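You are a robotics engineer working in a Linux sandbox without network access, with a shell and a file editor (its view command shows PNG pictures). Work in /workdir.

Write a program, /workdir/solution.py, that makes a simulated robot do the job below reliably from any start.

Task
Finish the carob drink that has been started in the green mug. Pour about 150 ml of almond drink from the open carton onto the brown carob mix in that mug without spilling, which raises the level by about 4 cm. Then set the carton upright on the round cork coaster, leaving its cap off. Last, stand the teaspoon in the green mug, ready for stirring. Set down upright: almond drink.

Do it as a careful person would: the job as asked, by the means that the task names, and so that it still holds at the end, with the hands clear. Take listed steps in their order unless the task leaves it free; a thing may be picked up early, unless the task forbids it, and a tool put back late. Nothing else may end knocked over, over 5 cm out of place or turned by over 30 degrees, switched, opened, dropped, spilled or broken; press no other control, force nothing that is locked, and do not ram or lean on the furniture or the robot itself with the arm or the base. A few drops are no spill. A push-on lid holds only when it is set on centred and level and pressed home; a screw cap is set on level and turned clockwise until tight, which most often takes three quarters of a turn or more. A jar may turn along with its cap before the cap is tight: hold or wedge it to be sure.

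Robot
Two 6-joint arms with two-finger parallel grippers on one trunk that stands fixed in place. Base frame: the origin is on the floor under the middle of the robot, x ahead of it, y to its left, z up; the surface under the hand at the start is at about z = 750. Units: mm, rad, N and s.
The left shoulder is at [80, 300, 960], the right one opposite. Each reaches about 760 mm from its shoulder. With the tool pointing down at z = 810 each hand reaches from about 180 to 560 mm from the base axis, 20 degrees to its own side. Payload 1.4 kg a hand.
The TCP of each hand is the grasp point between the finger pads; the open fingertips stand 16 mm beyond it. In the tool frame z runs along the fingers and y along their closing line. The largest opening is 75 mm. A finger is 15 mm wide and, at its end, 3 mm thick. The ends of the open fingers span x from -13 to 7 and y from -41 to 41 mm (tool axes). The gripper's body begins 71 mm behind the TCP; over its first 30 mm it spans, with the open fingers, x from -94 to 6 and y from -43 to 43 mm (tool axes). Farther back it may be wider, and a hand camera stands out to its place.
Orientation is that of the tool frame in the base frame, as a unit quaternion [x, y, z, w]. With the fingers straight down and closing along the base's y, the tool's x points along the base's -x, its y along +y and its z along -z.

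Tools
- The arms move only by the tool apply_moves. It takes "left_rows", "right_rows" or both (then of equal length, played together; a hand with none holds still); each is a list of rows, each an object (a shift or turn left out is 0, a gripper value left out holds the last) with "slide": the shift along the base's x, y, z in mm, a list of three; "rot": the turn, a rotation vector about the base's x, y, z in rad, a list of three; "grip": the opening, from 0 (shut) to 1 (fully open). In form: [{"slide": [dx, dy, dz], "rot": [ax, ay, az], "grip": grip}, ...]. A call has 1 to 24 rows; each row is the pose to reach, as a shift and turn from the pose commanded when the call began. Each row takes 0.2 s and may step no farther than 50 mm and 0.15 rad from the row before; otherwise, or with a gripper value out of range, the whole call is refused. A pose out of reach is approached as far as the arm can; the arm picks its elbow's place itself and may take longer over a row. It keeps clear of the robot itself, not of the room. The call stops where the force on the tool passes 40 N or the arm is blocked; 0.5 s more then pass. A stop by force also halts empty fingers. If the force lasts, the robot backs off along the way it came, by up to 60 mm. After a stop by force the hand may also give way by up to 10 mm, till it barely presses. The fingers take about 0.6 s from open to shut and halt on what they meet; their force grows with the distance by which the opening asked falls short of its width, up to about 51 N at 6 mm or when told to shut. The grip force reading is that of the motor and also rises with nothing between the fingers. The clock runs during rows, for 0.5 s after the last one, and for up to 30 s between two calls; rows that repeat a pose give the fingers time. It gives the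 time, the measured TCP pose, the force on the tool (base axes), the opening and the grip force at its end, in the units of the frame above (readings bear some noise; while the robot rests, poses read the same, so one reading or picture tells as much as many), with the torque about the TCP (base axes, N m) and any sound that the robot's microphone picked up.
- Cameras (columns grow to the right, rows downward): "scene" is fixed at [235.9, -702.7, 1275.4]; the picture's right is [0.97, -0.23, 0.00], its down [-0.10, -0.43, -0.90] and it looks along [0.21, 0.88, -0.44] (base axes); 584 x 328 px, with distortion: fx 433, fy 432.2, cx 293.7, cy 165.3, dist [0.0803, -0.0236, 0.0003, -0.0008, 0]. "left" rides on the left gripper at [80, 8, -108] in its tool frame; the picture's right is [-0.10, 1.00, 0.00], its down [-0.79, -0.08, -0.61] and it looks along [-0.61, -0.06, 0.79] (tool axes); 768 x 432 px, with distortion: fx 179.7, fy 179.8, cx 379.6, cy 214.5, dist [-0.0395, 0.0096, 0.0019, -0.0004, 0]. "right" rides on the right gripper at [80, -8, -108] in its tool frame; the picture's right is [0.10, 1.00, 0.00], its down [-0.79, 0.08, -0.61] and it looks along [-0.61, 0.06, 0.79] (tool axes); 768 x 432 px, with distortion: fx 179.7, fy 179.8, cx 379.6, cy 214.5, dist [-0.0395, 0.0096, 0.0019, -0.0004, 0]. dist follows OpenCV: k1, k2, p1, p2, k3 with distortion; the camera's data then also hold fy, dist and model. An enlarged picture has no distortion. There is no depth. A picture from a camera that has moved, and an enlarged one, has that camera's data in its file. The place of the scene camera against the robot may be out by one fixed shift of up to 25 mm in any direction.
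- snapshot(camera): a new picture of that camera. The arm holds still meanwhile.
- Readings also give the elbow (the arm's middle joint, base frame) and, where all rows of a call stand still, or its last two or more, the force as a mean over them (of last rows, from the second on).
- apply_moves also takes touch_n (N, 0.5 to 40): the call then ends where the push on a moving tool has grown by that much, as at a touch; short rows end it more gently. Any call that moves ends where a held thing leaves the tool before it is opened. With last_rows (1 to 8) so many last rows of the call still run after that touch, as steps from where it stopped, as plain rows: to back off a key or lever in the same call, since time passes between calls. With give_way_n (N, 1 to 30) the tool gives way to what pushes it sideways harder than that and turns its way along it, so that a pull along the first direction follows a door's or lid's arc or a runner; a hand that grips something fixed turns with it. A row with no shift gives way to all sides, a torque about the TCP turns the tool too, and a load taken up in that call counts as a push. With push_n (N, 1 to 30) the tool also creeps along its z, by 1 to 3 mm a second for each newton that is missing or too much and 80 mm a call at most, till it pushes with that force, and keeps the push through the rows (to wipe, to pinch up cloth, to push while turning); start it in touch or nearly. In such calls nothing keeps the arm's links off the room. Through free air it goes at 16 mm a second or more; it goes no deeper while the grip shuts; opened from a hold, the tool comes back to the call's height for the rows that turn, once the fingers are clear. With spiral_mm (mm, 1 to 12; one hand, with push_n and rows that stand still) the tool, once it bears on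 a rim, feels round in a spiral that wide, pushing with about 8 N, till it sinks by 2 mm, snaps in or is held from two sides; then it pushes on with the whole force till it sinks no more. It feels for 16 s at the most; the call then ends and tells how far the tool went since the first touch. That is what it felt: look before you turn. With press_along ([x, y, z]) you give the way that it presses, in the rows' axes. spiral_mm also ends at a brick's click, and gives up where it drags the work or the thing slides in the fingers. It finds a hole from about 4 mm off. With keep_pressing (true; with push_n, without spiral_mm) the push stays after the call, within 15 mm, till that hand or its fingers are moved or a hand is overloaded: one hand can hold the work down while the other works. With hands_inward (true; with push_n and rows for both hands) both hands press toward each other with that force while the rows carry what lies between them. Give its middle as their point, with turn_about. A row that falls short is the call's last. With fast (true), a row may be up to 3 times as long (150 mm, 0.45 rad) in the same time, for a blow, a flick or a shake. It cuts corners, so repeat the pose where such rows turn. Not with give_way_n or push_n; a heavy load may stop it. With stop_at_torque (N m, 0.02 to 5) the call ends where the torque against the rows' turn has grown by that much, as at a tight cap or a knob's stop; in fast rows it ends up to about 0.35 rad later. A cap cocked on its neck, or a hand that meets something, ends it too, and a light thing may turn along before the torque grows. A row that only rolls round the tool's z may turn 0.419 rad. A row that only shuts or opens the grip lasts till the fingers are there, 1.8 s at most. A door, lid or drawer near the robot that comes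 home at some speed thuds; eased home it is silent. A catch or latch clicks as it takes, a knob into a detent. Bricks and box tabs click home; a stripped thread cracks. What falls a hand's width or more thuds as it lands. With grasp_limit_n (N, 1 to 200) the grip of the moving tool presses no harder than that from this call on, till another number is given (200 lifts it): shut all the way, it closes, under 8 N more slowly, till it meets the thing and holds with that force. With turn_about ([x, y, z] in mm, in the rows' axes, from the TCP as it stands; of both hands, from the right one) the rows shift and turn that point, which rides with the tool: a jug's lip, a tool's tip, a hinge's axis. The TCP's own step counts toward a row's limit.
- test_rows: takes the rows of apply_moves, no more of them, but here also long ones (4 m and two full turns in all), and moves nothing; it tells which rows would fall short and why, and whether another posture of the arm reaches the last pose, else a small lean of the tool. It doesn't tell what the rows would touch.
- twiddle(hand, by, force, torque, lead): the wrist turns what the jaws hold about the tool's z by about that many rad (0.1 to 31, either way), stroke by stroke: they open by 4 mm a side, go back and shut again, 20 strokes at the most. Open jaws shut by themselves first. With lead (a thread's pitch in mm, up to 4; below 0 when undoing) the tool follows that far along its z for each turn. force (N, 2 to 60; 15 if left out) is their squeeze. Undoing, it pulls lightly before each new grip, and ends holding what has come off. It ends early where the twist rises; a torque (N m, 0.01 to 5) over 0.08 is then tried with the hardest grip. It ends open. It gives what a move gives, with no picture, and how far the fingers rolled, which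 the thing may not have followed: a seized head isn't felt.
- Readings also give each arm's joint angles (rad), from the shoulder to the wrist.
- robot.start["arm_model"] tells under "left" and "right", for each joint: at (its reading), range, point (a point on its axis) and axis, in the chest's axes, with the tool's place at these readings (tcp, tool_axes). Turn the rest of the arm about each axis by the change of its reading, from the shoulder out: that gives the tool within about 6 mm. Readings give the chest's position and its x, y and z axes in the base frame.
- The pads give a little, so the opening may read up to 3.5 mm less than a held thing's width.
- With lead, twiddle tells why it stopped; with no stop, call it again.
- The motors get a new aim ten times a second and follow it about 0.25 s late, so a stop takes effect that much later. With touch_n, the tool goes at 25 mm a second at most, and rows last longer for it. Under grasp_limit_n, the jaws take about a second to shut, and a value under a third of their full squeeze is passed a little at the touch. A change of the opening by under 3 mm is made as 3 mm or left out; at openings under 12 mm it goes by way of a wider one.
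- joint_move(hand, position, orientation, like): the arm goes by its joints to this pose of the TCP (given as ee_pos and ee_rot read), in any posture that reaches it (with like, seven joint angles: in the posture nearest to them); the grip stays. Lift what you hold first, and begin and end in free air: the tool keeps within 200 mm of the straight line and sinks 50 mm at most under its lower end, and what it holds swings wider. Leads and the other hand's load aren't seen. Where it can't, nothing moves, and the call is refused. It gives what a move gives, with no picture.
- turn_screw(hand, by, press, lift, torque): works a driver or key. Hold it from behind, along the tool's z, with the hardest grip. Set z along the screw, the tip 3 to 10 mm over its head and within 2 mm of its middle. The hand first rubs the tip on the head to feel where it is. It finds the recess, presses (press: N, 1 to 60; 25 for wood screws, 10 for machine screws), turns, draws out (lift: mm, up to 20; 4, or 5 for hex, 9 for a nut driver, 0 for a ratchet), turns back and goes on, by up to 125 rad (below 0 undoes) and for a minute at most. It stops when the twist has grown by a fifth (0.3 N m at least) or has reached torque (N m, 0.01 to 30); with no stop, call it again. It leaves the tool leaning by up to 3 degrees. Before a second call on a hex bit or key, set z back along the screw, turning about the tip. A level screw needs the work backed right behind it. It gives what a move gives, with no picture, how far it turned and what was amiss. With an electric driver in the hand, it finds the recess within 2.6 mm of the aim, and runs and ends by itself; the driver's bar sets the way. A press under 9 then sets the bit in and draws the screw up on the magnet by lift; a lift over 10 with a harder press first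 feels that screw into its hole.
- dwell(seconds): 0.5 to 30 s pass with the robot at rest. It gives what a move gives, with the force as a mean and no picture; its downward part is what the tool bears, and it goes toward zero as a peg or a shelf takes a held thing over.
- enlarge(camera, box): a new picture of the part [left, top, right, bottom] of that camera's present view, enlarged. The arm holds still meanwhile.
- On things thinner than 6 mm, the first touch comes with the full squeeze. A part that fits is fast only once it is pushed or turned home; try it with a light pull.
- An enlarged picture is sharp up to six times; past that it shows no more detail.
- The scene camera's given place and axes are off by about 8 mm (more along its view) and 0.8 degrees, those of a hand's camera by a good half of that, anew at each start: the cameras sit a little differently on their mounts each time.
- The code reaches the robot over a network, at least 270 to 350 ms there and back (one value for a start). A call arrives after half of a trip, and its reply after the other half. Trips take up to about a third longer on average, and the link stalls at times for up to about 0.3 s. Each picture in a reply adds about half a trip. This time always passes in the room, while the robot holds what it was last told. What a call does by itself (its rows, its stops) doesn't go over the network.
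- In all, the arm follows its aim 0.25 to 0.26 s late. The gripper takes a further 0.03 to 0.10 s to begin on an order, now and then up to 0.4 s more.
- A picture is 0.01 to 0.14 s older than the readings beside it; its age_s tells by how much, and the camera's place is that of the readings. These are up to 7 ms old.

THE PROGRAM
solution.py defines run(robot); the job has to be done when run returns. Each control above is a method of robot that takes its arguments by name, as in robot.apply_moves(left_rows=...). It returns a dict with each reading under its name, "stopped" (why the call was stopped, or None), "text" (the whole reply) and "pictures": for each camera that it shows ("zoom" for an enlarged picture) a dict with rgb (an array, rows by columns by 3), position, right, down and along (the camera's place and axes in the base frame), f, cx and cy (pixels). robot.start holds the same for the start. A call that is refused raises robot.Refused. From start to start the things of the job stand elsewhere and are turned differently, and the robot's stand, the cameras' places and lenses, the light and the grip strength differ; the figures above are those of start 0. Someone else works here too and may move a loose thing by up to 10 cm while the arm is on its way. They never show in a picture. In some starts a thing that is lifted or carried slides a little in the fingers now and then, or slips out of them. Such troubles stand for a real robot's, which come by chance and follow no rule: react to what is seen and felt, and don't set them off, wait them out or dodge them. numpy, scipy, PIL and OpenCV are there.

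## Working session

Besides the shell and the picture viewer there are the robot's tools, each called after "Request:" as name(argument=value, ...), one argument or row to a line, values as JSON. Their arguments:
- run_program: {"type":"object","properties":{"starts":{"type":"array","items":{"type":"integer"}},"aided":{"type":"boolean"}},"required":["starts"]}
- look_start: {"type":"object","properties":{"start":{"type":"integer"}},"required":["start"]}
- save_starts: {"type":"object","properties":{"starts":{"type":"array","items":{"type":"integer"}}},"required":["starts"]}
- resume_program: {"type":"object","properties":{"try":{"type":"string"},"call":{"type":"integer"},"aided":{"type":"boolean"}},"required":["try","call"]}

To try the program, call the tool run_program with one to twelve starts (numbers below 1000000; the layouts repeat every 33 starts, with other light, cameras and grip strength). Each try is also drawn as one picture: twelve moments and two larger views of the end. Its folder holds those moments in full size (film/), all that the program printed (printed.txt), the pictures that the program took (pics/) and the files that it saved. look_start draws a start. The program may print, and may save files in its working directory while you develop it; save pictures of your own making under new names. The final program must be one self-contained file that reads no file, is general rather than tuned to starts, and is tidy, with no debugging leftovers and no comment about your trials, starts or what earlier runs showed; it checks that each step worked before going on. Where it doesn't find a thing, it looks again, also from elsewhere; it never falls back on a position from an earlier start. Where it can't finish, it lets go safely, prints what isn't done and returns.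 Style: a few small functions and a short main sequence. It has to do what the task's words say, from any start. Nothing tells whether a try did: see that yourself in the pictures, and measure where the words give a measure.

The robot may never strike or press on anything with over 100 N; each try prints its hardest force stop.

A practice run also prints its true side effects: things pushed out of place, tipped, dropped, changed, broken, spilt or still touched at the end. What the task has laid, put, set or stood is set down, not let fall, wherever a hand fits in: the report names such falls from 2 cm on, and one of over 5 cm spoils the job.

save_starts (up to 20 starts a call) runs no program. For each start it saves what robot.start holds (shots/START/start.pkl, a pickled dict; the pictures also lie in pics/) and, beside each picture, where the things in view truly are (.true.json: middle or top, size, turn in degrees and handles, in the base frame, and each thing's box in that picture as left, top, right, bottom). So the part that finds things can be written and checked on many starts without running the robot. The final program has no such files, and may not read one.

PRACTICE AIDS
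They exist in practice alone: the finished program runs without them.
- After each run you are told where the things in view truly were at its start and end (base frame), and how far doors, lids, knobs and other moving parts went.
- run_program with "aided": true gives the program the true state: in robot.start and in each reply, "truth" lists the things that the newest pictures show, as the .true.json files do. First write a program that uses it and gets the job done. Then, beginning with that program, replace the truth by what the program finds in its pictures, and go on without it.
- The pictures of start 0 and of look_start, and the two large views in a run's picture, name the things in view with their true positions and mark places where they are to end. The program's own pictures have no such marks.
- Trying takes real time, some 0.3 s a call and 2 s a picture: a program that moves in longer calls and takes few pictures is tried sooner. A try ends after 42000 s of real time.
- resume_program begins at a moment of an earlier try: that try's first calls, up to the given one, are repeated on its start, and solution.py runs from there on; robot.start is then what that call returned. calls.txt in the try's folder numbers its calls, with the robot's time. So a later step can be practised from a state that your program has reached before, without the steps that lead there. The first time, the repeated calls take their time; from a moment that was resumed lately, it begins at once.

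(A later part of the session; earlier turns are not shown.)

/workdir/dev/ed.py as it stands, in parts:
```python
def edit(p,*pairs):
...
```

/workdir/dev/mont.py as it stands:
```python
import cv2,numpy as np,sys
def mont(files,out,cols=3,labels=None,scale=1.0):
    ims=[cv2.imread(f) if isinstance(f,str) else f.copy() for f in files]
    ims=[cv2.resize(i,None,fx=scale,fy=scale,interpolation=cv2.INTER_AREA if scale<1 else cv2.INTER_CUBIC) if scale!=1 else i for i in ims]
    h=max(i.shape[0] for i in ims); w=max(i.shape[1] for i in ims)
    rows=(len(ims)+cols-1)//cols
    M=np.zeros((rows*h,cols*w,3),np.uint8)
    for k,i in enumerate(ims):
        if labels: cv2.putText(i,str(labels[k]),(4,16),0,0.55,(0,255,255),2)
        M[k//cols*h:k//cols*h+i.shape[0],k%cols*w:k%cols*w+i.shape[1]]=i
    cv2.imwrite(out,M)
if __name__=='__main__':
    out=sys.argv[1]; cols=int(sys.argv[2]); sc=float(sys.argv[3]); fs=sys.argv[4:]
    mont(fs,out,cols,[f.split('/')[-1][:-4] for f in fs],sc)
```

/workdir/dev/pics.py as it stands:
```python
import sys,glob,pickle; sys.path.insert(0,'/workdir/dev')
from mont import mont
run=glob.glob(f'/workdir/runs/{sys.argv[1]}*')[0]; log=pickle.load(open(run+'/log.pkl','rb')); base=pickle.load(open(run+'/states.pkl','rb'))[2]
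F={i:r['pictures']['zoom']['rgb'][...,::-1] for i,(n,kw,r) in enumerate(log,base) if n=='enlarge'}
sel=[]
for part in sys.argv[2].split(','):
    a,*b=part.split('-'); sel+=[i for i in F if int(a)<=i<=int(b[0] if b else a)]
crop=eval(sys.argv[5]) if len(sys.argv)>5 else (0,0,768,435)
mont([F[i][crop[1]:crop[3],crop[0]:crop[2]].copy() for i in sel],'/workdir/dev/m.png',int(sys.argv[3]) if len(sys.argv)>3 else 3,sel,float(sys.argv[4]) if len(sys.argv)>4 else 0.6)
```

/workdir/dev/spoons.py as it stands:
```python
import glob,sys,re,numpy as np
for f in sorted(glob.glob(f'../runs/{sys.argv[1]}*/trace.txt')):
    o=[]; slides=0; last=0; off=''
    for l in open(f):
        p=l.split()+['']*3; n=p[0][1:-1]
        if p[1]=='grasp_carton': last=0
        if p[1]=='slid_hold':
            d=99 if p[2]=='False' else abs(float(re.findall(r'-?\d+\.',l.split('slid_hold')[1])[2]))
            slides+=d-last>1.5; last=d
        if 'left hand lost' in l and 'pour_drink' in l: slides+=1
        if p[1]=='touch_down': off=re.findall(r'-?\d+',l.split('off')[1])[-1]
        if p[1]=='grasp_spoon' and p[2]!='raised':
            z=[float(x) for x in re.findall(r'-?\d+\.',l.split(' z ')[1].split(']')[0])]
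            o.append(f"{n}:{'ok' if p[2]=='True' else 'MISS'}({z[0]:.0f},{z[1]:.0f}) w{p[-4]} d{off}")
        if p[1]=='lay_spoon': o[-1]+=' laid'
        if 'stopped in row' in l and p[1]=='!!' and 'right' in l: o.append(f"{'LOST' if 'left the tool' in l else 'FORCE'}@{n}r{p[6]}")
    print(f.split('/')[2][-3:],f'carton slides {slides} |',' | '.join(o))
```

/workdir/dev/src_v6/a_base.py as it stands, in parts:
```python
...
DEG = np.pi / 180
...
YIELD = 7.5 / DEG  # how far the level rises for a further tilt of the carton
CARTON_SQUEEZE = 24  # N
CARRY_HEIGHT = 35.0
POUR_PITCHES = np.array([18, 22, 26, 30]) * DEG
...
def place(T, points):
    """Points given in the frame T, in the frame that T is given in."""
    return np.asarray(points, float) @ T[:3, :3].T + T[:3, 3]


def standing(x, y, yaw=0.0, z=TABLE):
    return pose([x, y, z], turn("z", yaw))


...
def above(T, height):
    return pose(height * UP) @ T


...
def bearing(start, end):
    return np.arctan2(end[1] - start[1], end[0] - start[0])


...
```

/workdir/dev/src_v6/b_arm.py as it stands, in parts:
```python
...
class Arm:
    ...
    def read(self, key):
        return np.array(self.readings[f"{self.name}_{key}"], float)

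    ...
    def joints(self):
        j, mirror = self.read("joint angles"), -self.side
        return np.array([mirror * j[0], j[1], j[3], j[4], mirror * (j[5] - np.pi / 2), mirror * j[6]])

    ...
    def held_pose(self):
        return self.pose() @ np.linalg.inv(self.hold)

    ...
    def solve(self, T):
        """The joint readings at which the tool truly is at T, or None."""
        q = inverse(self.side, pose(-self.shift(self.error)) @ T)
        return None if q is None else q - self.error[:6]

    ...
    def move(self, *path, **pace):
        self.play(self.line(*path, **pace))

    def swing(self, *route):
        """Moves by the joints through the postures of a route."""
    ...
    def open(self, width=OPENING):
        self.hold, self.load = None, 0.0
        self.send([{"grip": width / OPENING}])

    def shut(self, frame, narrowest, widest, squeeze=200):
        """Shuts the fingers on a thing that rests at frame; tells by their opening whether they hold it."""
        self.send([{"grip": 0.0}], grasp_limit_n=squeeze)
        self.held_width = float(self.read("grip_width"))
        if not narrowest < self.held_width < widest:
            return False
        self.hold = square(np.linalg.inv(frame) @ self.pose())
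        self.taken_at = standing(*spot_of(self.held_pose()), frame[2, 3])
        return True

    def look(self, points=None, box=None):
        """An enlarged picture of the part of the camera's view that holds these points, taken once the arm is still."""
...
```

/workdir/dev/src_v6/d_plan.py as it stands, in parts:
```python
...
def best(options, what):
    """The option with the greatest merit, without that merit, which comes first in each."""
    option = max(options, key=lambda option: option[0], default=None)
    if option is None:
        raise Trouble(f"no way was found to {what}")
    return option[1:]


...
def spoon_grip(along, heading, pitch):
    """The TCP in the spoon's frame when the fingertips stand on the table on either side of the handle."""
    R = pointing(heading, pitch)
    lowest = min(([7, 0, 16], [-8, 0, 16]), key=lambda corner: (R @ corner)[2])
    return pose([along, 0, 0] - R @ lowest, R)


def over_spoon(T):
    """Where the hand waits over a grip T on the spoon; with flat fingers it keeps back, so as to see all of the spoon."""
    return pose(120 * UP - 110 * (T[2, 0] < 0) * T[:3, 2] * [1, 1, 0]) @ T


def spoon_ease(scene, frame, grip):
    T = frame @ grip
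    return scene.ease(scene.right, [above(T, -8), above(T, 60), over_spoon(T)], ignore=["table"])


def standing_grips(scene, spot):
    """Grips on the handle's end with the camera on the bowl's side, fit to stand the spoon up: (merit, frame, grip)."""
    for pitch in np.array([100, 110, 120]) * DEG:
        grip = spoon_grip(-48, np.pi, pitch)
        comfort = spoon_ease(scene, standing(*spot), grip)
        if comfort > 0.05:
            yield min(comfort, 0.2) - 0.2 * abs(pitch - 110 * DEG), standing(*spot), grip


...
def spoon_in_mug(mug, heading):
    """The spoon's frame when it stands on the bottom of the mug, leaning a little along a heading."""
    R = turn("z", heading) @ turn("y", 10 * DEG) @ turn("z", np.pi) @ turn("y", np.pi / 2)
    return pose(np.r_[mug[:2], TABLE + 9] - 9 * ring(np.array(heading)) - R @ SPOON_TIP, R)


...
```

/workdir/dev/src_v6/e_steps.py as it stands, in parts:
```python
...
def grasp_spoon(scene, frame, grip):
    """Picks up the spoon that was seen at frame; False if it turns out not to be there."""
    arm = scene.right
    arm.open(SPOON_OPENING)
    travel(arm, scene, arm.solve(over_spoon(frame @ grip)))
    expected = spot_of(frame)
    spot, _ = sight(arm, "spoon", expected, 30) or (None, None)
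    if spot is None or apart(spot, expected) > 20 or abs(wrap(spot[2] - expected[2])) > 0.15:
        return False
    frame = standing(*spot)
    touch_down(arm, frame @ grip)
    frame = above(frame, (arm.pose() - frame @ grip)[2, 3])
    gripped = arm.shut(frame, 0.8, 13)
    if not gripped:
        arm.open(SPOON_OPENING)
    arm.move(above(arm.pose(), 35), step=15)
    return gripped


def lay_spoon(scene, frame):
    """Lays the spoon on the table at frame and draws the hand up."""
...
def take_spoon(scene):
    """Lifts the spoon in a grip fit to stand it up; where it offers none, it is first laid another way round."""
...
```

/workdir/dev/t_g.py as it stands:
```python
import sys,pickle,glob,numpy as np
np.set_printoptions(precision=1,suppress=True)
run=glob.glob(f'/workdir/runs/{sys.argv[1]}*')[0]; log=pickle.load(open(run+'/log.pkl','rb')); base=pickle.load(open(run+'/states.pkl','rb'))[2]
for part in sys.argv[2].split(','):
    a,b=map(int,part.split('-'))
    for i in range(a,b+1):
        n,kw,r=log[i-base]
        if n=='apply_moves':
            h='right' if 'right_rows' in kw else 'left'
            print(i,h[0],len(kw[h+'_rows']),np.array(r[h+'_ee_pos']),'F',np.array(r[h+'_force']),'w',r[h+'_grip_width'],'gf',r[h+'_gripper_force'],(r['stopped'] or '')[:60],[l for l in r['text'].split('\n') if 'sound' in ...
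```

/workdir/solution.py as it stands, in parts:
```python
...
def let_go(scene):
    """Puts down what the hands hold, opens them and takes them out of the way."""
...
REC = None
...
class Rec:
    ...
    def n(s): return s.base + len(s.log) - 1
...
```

View /workdir/dev/m.png

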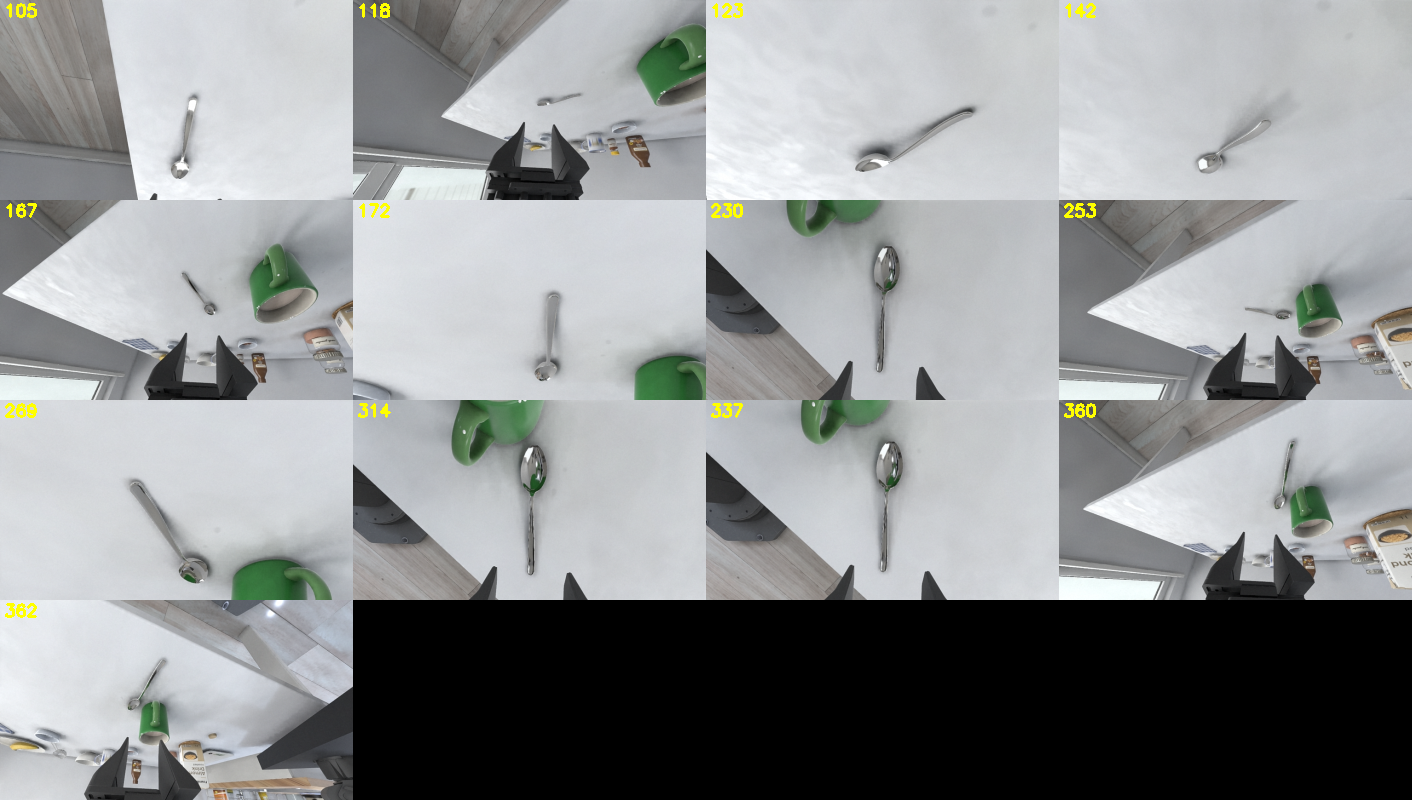

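```bash
cd /workdir/dev; python3 - <<'EOF'
import json
t=json.load(open('../shots/0/pics/000_scene.true.json')); print([x for x in (t if isinstance(t,list) else t.get('things',t)) if 'spoon' in str(x)][:1])
EOF
cat > e1.py <<'EOF'
from ed import edit
edit('src/a_base.py','''CARTON_SQUEEZE = 24  # N
''','''CARTON_SQUEEZE, SPOON_SQUEEZE = 24, 200  # N
STANDING_GRIP = -48.0  # from the spoon's middle
''')
edit('src/d_plan.py','spoon_grip(-48, np.pi, pitch)','spoon_grip(STANDING_GRIP, np.pi, pitch)')
edit('src/e_steps.py','arm.shut(frame, 0.8, 13)','arm.shut(frame, 0.8, 13, SPOON_SQUEEZE)')
edit('src/b_arm.py','widest, squeeze=200)','widest, squeeze)')
EOF
python3 e1.py; cat mk.sh; cat > xs.py <<'EOF'

def inhand(arm, tag):
    v = arm.look(box=[270, 40, 490, 260]); t = [t for t in REC.log[-1][2].get('truth') or [] if t['name'] == 'teaspoon']
    s = f'{tag} w{arm.read("grip_width"):.1f}'
    if t: s += f' d{(t[0]["centre"] - place(arm.held_pose(), [0, 0, 7])) @ arm.held_pose()[:3, :3]} tilt {t[0]["tilt"]}/{np.degrees(np.arccos(arm.held_pose()[2, 2])):.0f}'
    return s
def cycle(scene):
    arm = scene.right; o = scene.o
    opts = list(standing_grips(scene, scene.spots['spoon'])) if scene.known else []
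    scene.known = False
    if opts:
        frame, grip = best(opts, 'x'); got = grasp_spoon(scene, frame, grip); arm.move(over_spoon(frame @ grip))
        if not got: o.append('MISS'); return
    else: take_spoon(scene)
    o.append(f'w{arm.held_width}')
    q = arm.joints(); heading = bearing(arm.shoulder, (420, -200))
    arm.swing(arm.solve(above(spoon_in_mug(np.array([420, -200, 0]), heading) @ arm.hold, 110)))
    o.append(inhand(arm, 'up'))
    lay = max(((min(m for m, _, _ in standing_grips(scene, (390, -220, y))) if len(list(standing_grips(scene, (390, -220, y)))) == 3 else -1) + min(spoon_ease(scene, standing(390, -220, y), arm.hold), .2), y) for y in np.arange(0, 360, 15) * DEG)[1]
    arm.swing(arm.solve(above(standing(390, -220, lay) @ arm.hold, 90)))
    lay_spoon(scene, standing(390, -220, lay)); scene.known = True; o.append('OK')
def experiment(scene):
    global STANDING_GRIP, SPOON_SQUEEZE
    scene.known = False
    for k in range(ROUNDS * len(VARIANTS)):
        STANDING_GRIP, SPOON_SQUEEZE = VARIANTS[k % len(VARIANTS)]; scene.o = []
        try: cycle(scene)
        except (Trouble, REC.Refused) as e:
            scene.o.append('!' + str(e)[:40])
            try: let_go(scene)
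            except Trouble as e: print('let go', e); return
        print(f'[{REC.n()}]', STANDING_GRIP, SPOON_SQUEEZE, *scene.o)
VARIANTS = [(-48., 200), (-34., 200), (-48., 15), (-34., 15)]; ROUNDS = 3
STEPS = {'a': STEPS['finding the things'], 'b': experiment}
_say = say
def say(*a, key=False): _say(*a)
EOF
sh mk.sh; cat xs.py >> ../solution.py
```

```text
[{'name': 'teaspoon', 'centre': [382.0, -81.0, 757.0], 'size': [140.0, 29.0, 14.0], 'yaw': -23.0, 'tilt': 0, 'foot_top_z': [750.0, 764.0], 'handles': [[364.0, -74.0, 757.0]], 'box': [253, 258, 326, 269]}]
#!/bin/bash
cd /workdir; cat src/[a-y]_*.py dev/harness.py > solution.py; python3 -m py_compile solution.py && echo built
built
```

Request:
run_program(
  starts=[232,386],
  aided=true,
)

```text
start 232: the program ran to its end; ended at 1098 s after 573 calls; force stops 0; side effects: none; picture: runs/049_start232/film.png
truly, at the start (base frame, mm): almond drink carton middle [458.0, 281.0, 851.0], turned 74.0 degrees; mug middle [454.0, -22.0, 797.0], turned -81.0 degrees; coaster middle [587.0, 56.0, 753.0], turned 23.0 degrees; teaspoon middle [406.0, -255.0, 757.0], turned -28.0 degrees; lid middle [450.0, 370.0, 755.0], turned -90.0 degrees; kitchen scale tare button middle [572.0, 491.0, 769.0], slid to -0.0 (shut 0.0, open 2.0); small dish middle [735.0, -341.0, 763.0], turned -90.0 degrees; napkin middle [661.0, -526.0, 752.0], its own corners [[589.0, -441.0, 751.0], [586.0, -453.0, 752.0], [594.0, -450.0, 753.0], [596.0, -449.0, 755.0]], 27% lying open; lid middle [735.0, 279.0, 849.0], turned -75.0 degrees; carob jar middle [735.0, 279.0, 801.0], turned -75.0 degrees; kitchen scale middle [655.0, 550.0, 759.0], turned -87.0 degrees
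truly, at the end (base frame, mm): almond drink carton middle [458.0, 281.0, 851.0], turned 74.0 degrees; mug middle [454.0, -22.0, 797.0], turned -81.0 degrees; coaster middle [587.0, 56.0, 753.0], turned 23.0 degrees; teaspoon middle [333.0, -197.0, 758.0], turned -50.0 degrees; lid middle [450.0, 370.0, 755.0], turned -90.0 degrees
truly, parts that move: kitchen scale tare button slides from 0 (shut) to 2 (open) mm: -0 at the start, -0 to -0 on the way, -0 at the end
[79] -48.0 200 !the right hand lost what it held
[107] -34.0 200 w6.6 up w6.6 d[-2. -3.  4.] tilt 81/79 !the right hand lost what it held
[140] -48.0 15 w8.2 up w8.2 d[-1. -4.  2.] tilt 83/80 OK
[160] -34.0 15 w6.7 !the right hand lost what it held
[216] -48.0 200 w8.2 up w8.2 d[-0. -2.  5.] tilt 98/79 OK
[246] -34.0 200 w7.7 up w7.5 d[ 3. -4.  3.] tilt 95/79 OK
[274] -48.0 15 w8.3 up w8.3 d[ 5. -4.  4.] tilt 97/79 OK
[293] -34.0 15 !the right hand lost what it held
[363] -48.0 200 !the spoon could not be gripped
[433] -34.0 200 !the spoon could not be gripped
[503] -48.0 15 !the spoon could not be gripped
[573] -34.0 15 !the spoon could not be gripped
k (most recent call last):
  File "solution.py", line 1668, in run
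    else: _run(REC)
          ~~~~^^^^^
  File "solution.py", line 1584, in run
    print(f"Done: the level has risen by {scene.level - scene.goal + RISE:.0f} mm, the carton is on the coaster "
                                          ~~~~~~~~~~~~^~~~~~~~~~~~
TypeError: unsupported operand type(s) for -: 'NoneType' and 'NoneType'

start 386: the program ran to its end; ended at 713 s after 409 calls; force stops 0; side effects: none; picture: runs/049_start386/film.png
truly, at the start (base frame, mm): almond drink carton middle [416.0, 268.0, 851.0], turned -147.0 degrees; mug middle [545.0, 20.0, 797.0], turned 89.0 degrees; coaster middle [572.0, 192.0, 753.0], turned 77.0 degrees; teaspoon middle [340.0, -144.0, 757.0], turned 70.0 degrees; lid middle [654.0, 325.0, 849.0], turned -75.0 degrees; lid middle [400.0, 370.0, 755.0], turned -90.0 degrees; carob jar middle [654.0, 325.0, 801.0], turned -75.0 degrees; kitchen scale tare button middle [522.0, 491.0, 769.0], slid to -0.0 (shut 0.0, open 2.0); small dish middle [654.0, -295.0, 763.0], turned -90.0 degrees; kitchen scale middle [605.0, 550.0, 759.0], turned -87.0 degrees; small dish middle [694.0, 90.0, 763.0], turned -90.0 degrees; napkin middle [611.0, -526.0, 752.0], its own corners [[539.0, -441.0, 751.0], [536.0, -453.0, 752.0], [544.0, -450.0, 753.0], [546.0, -449.0, 755.0]], 27% lying open; lid middle [869.0, 480.0, 859.0], turned -82.0 degrees; syrup bottle flip lid middle [894.0, 170.0, 921.0], turned to -0.0 degrees (shut 0.0, open 150.0); syrup bottle middle [894.0, 170.0, 833.0], turned -96.0 degrees; almonds jar middle [869.0, 480.0, 806.0], turned -82.0 degrees
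truly, at the end (base frame, mm): almond drink carton middle [416.0, 268.0, 851.0], turned -147.0 degrees; mug middle [545.0, 20.0, 797.0], turned 89.0 degrees; coaster middle [572.0, 192.0, 753.0], turned 77.0 degrees; teaspoon middle [392.0, -219.0, 757.0], turned -60.0 degrees; small dish middle [654.0, -295.0, 763.0], turned -90.0 degrees; lid middle [400.0, 370.0, 755.0], turned -90.0 degrees; napkin middle [611.0, -526.0, 752.0], its own corners [[539.0, -441.0, 751.0], [536.0, -453.0, 752.0], [544.0, -450.0, 753.0], [546.0, -449.0, 755.0]], 27% lying open; kitchen scale tare button middle [522.0, 491.0, 769.0], slid to -0.0 (shut 0.0, open 2.0); painted mug middle [769.0, -48.0, 801.0], turned -90.0 degrees
truly, parts that move: kitchen scale tare button slides from 0 (shut) to 2 (open) mm: -0 at the start, -0 to -0 on the way, -0 at the end; syrup bottle flip lid turns from 0 (shut) to 150 (open) degrees: -0 at the start, -0 to -0 on the way, -0 at the end
[66] -48.0 200 !the right hand lost what it held
[124] -34.0 200 w6.8 up w6.8 d[ 2. -1.  3.] tilt 82/78 OK
[151] -48.0 15 w7.7 up w7.7 d[ 0. -2.  3.] tilt 83/79 OK
[177] -34.0 15 w7.2 up w7.0 d[-2. -2.  3.] tilt 82/79 OK
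[204] -48.0 200 w7.3 up w7.3 d[ 0. -1.  4.] tilt 83/80 OK
[230] -34.0 200 w6.7 up w6.7 d[-2. -2.  4.] tilt 82/79 OK
[256] -48.0 15 w7.7 up w7.6 d[ 1. -2.  3.] tilt 83/79 OK
[275] -34.0 15 w6.9 !the right hand lost what it held
[325] -48.0 200 !the right hand lost what it held
[357] -34.0 200 w6.9 up w6.8 d[ 0. -1.  4.] tilt 81/79 OK
[382] -48.0 15 w7.6 up w7.6 d[ 1. -3.  3.] tilt 81/80 OK
[409] -34.0 15 w7.2 up w7.2 d[-2. -3.  4.] tilt 80/79 OK
k (most recent call last):
  File "solution.py", line 1668, in run
    else: _run(REC)
          ~~~~^^^^^
  File "solution.py", line 1584, in run
    print(f"Done: the level has risen by {scene.level - scene.goal + RISE:.0f} mm, the carton is on the coaster "
                                          ~~~~~~~~~~~~^~~~~~~~~~~~
TypeError: unsupported operand type(s) for -: 'NoneType' and 'NoneType'
```

```bash
cd /workdir/dev; grep -v "spoon score" ../runs/049_start232/trace.txt | awk -F'[][]' '$2>=160 && $2<=335' | cut -c1-130; python3 spoons.py 049; python3 pics.py 049_start232 "186-216,276-318" 5 0.37
```

```text
[160] > take_spoon t=316.6
[162] sight right mug [450.  -7.] err [-1. -3.]
[162] handle_offset -85.0
[164] sight right spoon NONE
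[166] sight right spoon [ 535. -182.] err [ 1. -4.] 0deg
[168] sight right spoon [ 534. -184.] err [ 0. -6.] 3deg
[171] sight right spoon [ 534. -180.] err [ 0. -2.] -1deg
[178] touch_down off [-0.  0. -6.]
[180] grasp_spoon True z [-26.   0. -97.] w 6.7
[184] touch_down off [ 2.  1. 16.]
[186] lay_spoon [ 502. -152.]
[188] sight right spoon [ 502. -153.] err [-4. -5.] 6deg
[190] sight right spoon [ 503. -157.] err [-3. -9.] 4deg
[193] sight right spoon [ 506. -154.] err [-0. -6.] -1deg
[200] touch_down off [-3.  0. -5.]
[202] grasp_spoon True z [ 34.  -0. -94.] w 8.2
[214] touch_down off [ 1. -1. -7.]
[216] lay_spoon [ 390. -220.]
[219] sight right spoon [ 389. -218.] err [-4.  1.] 0deg
[228] touch_down off [-0. -1. -7.]
[230] grasp_spoon True z [ 34.  -0. -94.] w 7.7
[244] touch_down off [ 1. -0. -8.]
[246] lay_spoon [ 390. -220.]
[249] sight right spoon [ 391. -220.] err [-5.  2.] 0deg
[258] touch_down off [ 0.  0. -8.]
[260] grasp_spoon True z [ 34.  -0. -94.] w 8.3
[272] touch_down off [ 3.  0. -7.]
[274] lay_spoon [ 390. -220.]
[277] sight right spoon [ 395. -222.] err [-3.  0.] 1deg
[286] touch_down off [ 1.  0. -7.]
[288] grasp_spoon True z [ 34.  -0. -94.] w 8.2
[289] !! stopped stopped in row 5 (right hand): the held thing left the tool; the commanded 
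[289] > let_go t=543.2
[293] > take_spoon t=552.8
[295] sight right mug [449.  -6.] err [-2. -2.]
[295] handle_offset -85.0
[297] sight right spoon [ 328. -195.] err [-4.  2.] -7deg
[299] sight right spoon [ 328. -196.] err [-6.  0.] -9deg
[302] sight right spoon [ 328. -195.] err [-6.  2.] 0deg
[302] grasp_spoon False z [ 34.  -0. -94.] w 8.2
[305] sight right spoon [ 326. -196.] err [-7.  1.] -8deg
[307] sight right spoon [ 328. -198.] err [-6. -0.] -9deg
[310] sight right spoon [ 328. -195.] err [-6.  2.] 0deg
[310] grasp_spoon False z [ 34.  -0. -94.] w 8.2
[313] sight right spoon [ 328. -194.] err [-6.  3.] -8deg
[315] sight right spoon [ 328. -196.] err [-6.  0.] -9deg
[318] sight right spoon [ 328. -196.] err [-6.  2.] 0deg
[318] grasp_spoon False z [ 34.  -0. -94.] w 8.2
[321] sight right spoon [ 328. -196.] err [-6.  2.] -8deg
[323] sight right spoon [ 328. -198.] err [-4. -0.] -9deg
[326] sight right spoon [ 328. -195.] err [-6.  2.] 0deg
[326] grasp_spoon False z [ 34.  -0. -94.] w 8.2
[329] sight right spoon [ 327. -194.] err [-6.  2.] -9deg
[331] sight right spoon [ 328. -197.] err [-5.  0.] -9deg
[334] sight right spoon [ 327. -195.] err [-6.  2.] 0deg
[334] grasp_spoon False z [ 34.  -0. -94.] w 8.2Traceback (most recent call last):
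  File "/workdir/dev/spoons.py", line 11, in <module>
    if p[1]=='touch_down': off=re.findall(r'-?\d+',l.split('off')[1])[-1]
                                                   ~~~~~~~~~~~~~~^^^
IndexError: list index out of range
```

View /workdir/dev/m.png

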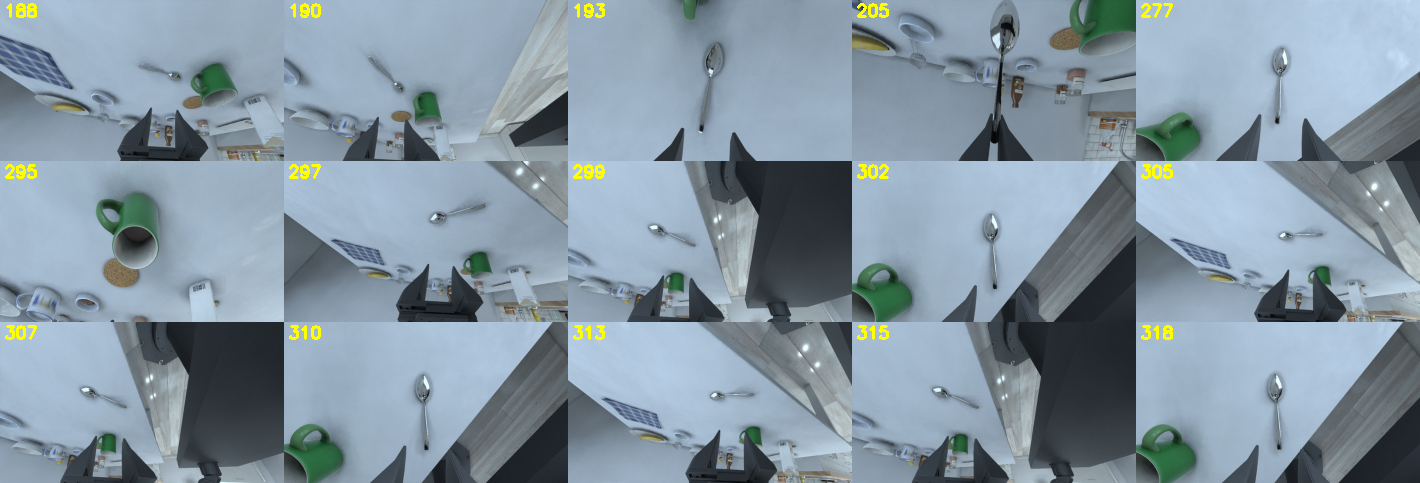

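```bash
cd /workdir/dev; sed -i "s/if p\[1\]=='touch_down':/if p[1]=='touch_down' and p[2]=='off':/" spoons.py; python3 spoons.py 049 | cut -c1-1100; for x in "048_start380 109-114" "048_start380 129-133" "048_start381 104-109" "048_start384 124-129" "048_start386 104-109" "045_start233 103-108" "048_start381 124-129" "048_start383 104-109"; do echo $x; python3 t_g.py $x | cut -c1-90; done
```

```text
232 carton slides 0 | 45:ok(0,0) w1.8 d-6 laid | 74:ok(0,0) w5.6 d-6 | LOST@75r6 laid | 97:ok(34,-0) w6.6 d-6 laid | 126:ok(34,-0) w8.2 d-7 laid | 154:ok(34,-0) w6.7 d-7 | 180:ok(-26,0) w6.7 d-6 laid | 202:ok(34,-0) w8.2 d-5 laid | 230:ok(34,-0) w7.7 d-7 laid | 260:ok(34,-0) w8.3 d-8 laid | 288:ok(34,-0) w8.2 d-7 | LOST@289r5 | 302:MISS(34,-0) w8.2 d-7 | 310:MISS(34,-0) w8.2 d-7 | 318:MISS(34,-0) w8.2 d-7 | 326:MISS(34,-0) w8.2 d-7 | 334:MISS(34,-0) w8.2 d-7 | 342:MISS(34,-0) w8.2 d-7 | 350:MISS(34,-0) w8.2 d-7 | 358:MISS(34,-0) w8.2 d-7 | 372:MISS(34,-0) w8.2 d-7 | 380:MISS(34,-0) w8.2 d-7 | 388:MISS(34,-0) w8.2 d-7 | 396:MISS(34,-0) w8.2 d-7 | 404:MISS(34,-0) w8.2 d-7 | 412:MISS(34,-0) w8.2 d-7 | 420:MISS(34,-0) w8.2 d-7 | 428:MISS(34,-0) w8.2 d-7 | 442:MISS(34,-0) w8.2 d-7 | 450:MISS(34,-0) w8.2 d-7 | 458:MISS(34,-0) w8.2 d-7 | 466:MISS(34,-0) w8.2 d-7 | 474:MISS(34,-0) w8.2 d-7 | 482:MISS(34,-0) w8.2 d-7 | 490:MISS(34,-0) w8.2 d-7 | 498:MISS(34,-0) w8.2 d-7 | 512:MISS(34,-0) w8.2 d-7 | 520:MISS(34,-0) w8.2 d-7 | 528:MISS(34,-0) w8.2 d-7 | 536:MISS(34,-0) w8.2 d-7 | 544:MISS(34,-0
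386 carton slides 0 | 46:MISS(50,-0) w0.0 d-3 | 84:ok(0,0) w6.0 d-2 laid | 110:ok(34,-0) w6.8 d-3 laid | 137:ok(34,-0) w7.7 d-4 laid | 163:ok(34,-0) w7.2 d-4 laid | 190:ok(34,-0) w7.3 d-4 laid | 217:ok(34,-0) w6.7 d-5 laid | 243:ok(34,-0) w7.7 d-4 laid | 269:ok(34,-0) w6.9 d-4 | 293:ok(-26,0) w1.6 d-5 laid | 320:ok(17,-0) w7.5 d-4 | LOST@321r4 | 343:ok(17,-0) w6.9 d-4 laid | 369:ok(34,-0) w7.6 d-4 laid | 395:ok(34,-0) w7.2 d-5 laid
048_start380 109-114
109 r 2 [ 598.  -207.2  767.8] F [-6.8 -1.1  1.4] w 45.9 gf 0.1  []
110 r 2 [ 600.4 -205.6  765.3] F [0.5 1.2 2.7] w 45.9 gf 0.1  []
111 r 2 [ 600.5 -206.4  765.1] F [6.4 1.9 4.1] w 45.9 gf 0.3  []
112 r 2 [ 600.2 -206.   764.7] F [1.1 1.2 4. ] w 45.9 gf 0.0  []
113 r 1 [ 599.3 -205.9  764.6] F [-4.4 -2.2  4.1] w 0.0 gf 43.9  []
114 r 1 [ 604.2 -203.2  765.3] F [-0.8  0.2  4.5] w 45.6 gf 0.2  []
048_start380 129-133
129 r 2 [ 634.7 -120.7  765.7] F [-4.7 -2.8  1.2] w 45.9 gf 0.0  []
130 r 2 [ 639.  -119.4  764.5] F [-3.4 -2.2  2.3] w 45.6 gf 0.1  []
131 r 2 [ 640.1 -118.8  764.9] F [3.1 1.4 0.7] w 45.9 gf 0.1  []
132 r 1 [ 644.1 -120.   765.8] F [-0.8 -0.3  2. ] w 0.0 gf 44.3  []
133 r 1 [ 642.8 -120.   764.2] F [-1.1  0.8  1.4] w 45.9 gf 0.0  []
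048_start381 104-109
104 r 2 [ 577.4 -151.8  773. ] F [ 0. -1.  2.] w 46.1 gf 0.0  []
105 r 2 [ 576.4 -152.1  768.4] F [-4.9 -1.9  3.2] w 46.1 gf 0.1  []
106 r 2 [ 576.5 -152.3  768.1] F [-9.2 -2.4  5.1] w 46.1 gf 0.0  []
107 r 2 [ 576.6 -152.   767.6] F [-7.6 -2.   7.6] w 46.1 gf 0.2  []
108 r 1 [ 583.3 -148.3  767.4] F [-4.2 -1.8  6.1] w 0.0 gf 43.9  []
109 r 1 [ 590.5 -153.2  768.4] F [-3.2 -1.1  5.2] w 46.3 gf 0.0  []
048_start384 124-129
124 r 2 [ 344.2 -204.9  770.1] F [-1.3 -0.3  1.5] w 46.0 gf 0.0  []
125 r 2 [ 345.  -205.   767.7] F [-2.4 -0.6  4.6] w 46.0 gf 0.1  []
126 r 2 [ 345.4 -204.7  767.3] F [-3.2 -1.6  5.2] w 46.0 gf 0.0  []
127 r 2 [ 345.7 -204.4  766.6] F [-2.7 -1.1  7.6] w 46.0 gf 0.1  []
128 r 1 [ 345.5 -202.5  766.6] F [-1.1  0.5  9. ] w 0.0 gf 43.1  []
129 r 1 [ 347.4 -204.3  768. ] F [2.  0.3 0.4] w 46.0 gf 0.0  []
048_start386 104-109
104 r 2 [ 319.6 -183.9  768.8] F [-0.4 -0.7  1.9] w 46.0 gf 0.0  []
105 r 2 [ 321.5 -183.8  764. ] F [-0.5 -0.9  3.1] w 46.0 gf 0.0  []
106 r 2 [ 321.3 -183.4  763.6] F [-3.  -2.9  9.1] w 46.0 gf 0.2  []
107 r 2 [ 321.1 -183.9  762.9] F [-4.3 -7.4 13.5] w 46.0 gf 0.2  []
108 r 1 [ 319.4 -182.6  762.6] F [-5.6 -7.1 12.3] w 0.0 gf 38.2  []
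109 r 1 [ 337.7 -188.   764.6] F [-1.1 -7.3 10.2] w 46.1 gf 0.1  []
045_start233 103-108
103 r 2 [ 315.2 -192.9  769.8] F [0.2 0.2 3. ] w 45.9 gf 0.1  []
104 r 2 [ 313.1 -193.6  766.1] F [1.  0.6 3. ] w 45.9 gf 0.1  []
105 r 2 [ 313.1 -193.8  765.9] F [-1.8 -0.5  6.9] w 45.9 gf 0.1  []
106 r 2 [ 313.3 -194.1  765.6] F [-3.  -1.3 11.8] w 45.9 gf 0.1  []
107 r 1 [ 312.9 -191.8  765.7] F [-0.5 -0.2 11.7] w 0.0 gf 38.4  []
108 r 1 [ 303.8 -176.6  767.4] F [-2.2  5.1 12.1] w 45.3 gf 0.1  []
048_start381 124-129
124 r 2 [ 622.  -194.   773.8] F [1.7 0.7 1.8] w 46.3 gf 0.0  []
125 r 2 [ 617.4 -194.9  768.8] F [8.2 1.1 0.9] w 46.3 gf 0.0  []
126 r 2 [ 617.2 -194.7  768.1] F [-4.5 -1.4  3.2] w 46.3 gf 0.1  []
127 r 2 [ 617.1 -193.7  767.7] F [-6.9 -1.1  5. ] w 46.3 gf 0.1  []
128 r 1 [ 618.2 -191.3  767.7] F [-6.7 -1.4  4.3] w 6.2 gf 58.7  []
129 r 4 [ 608.9 -192.9  773.2] F [ 1.5  0.9 -2.9] w 6.2 gf 58.2  []
048_start383 104-109
104 r 2 [ 456.4 -150.4  770. ] F [-4.3 -2.   2.8] w 45.9 gf 0.0  []
105 r 2 [ 457.8 -149.1  766.3] F [2.4 1.5 0.7] w 45.9 gf 0.0  []
106 r 2 [ 458.1 -150.1  764.9] F [ 0.4 -0.3  3.1] w 45.9 gf 0.0  []
107 r 2 [ 458.1 -150.1  764.6] F [-4.6 -1.5  5.4] w 45.9 gf 0.0  []
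108 r 1 [ 456.8 -148.4  764.4] F [-2.7 -0.7  5.2] w 6.9 gf 57.9  []
109 r 4 [ 450.4 -151.   774.5] F [ 0.3  0.3 -2.8] w 6.9 gf 58.4  []
```

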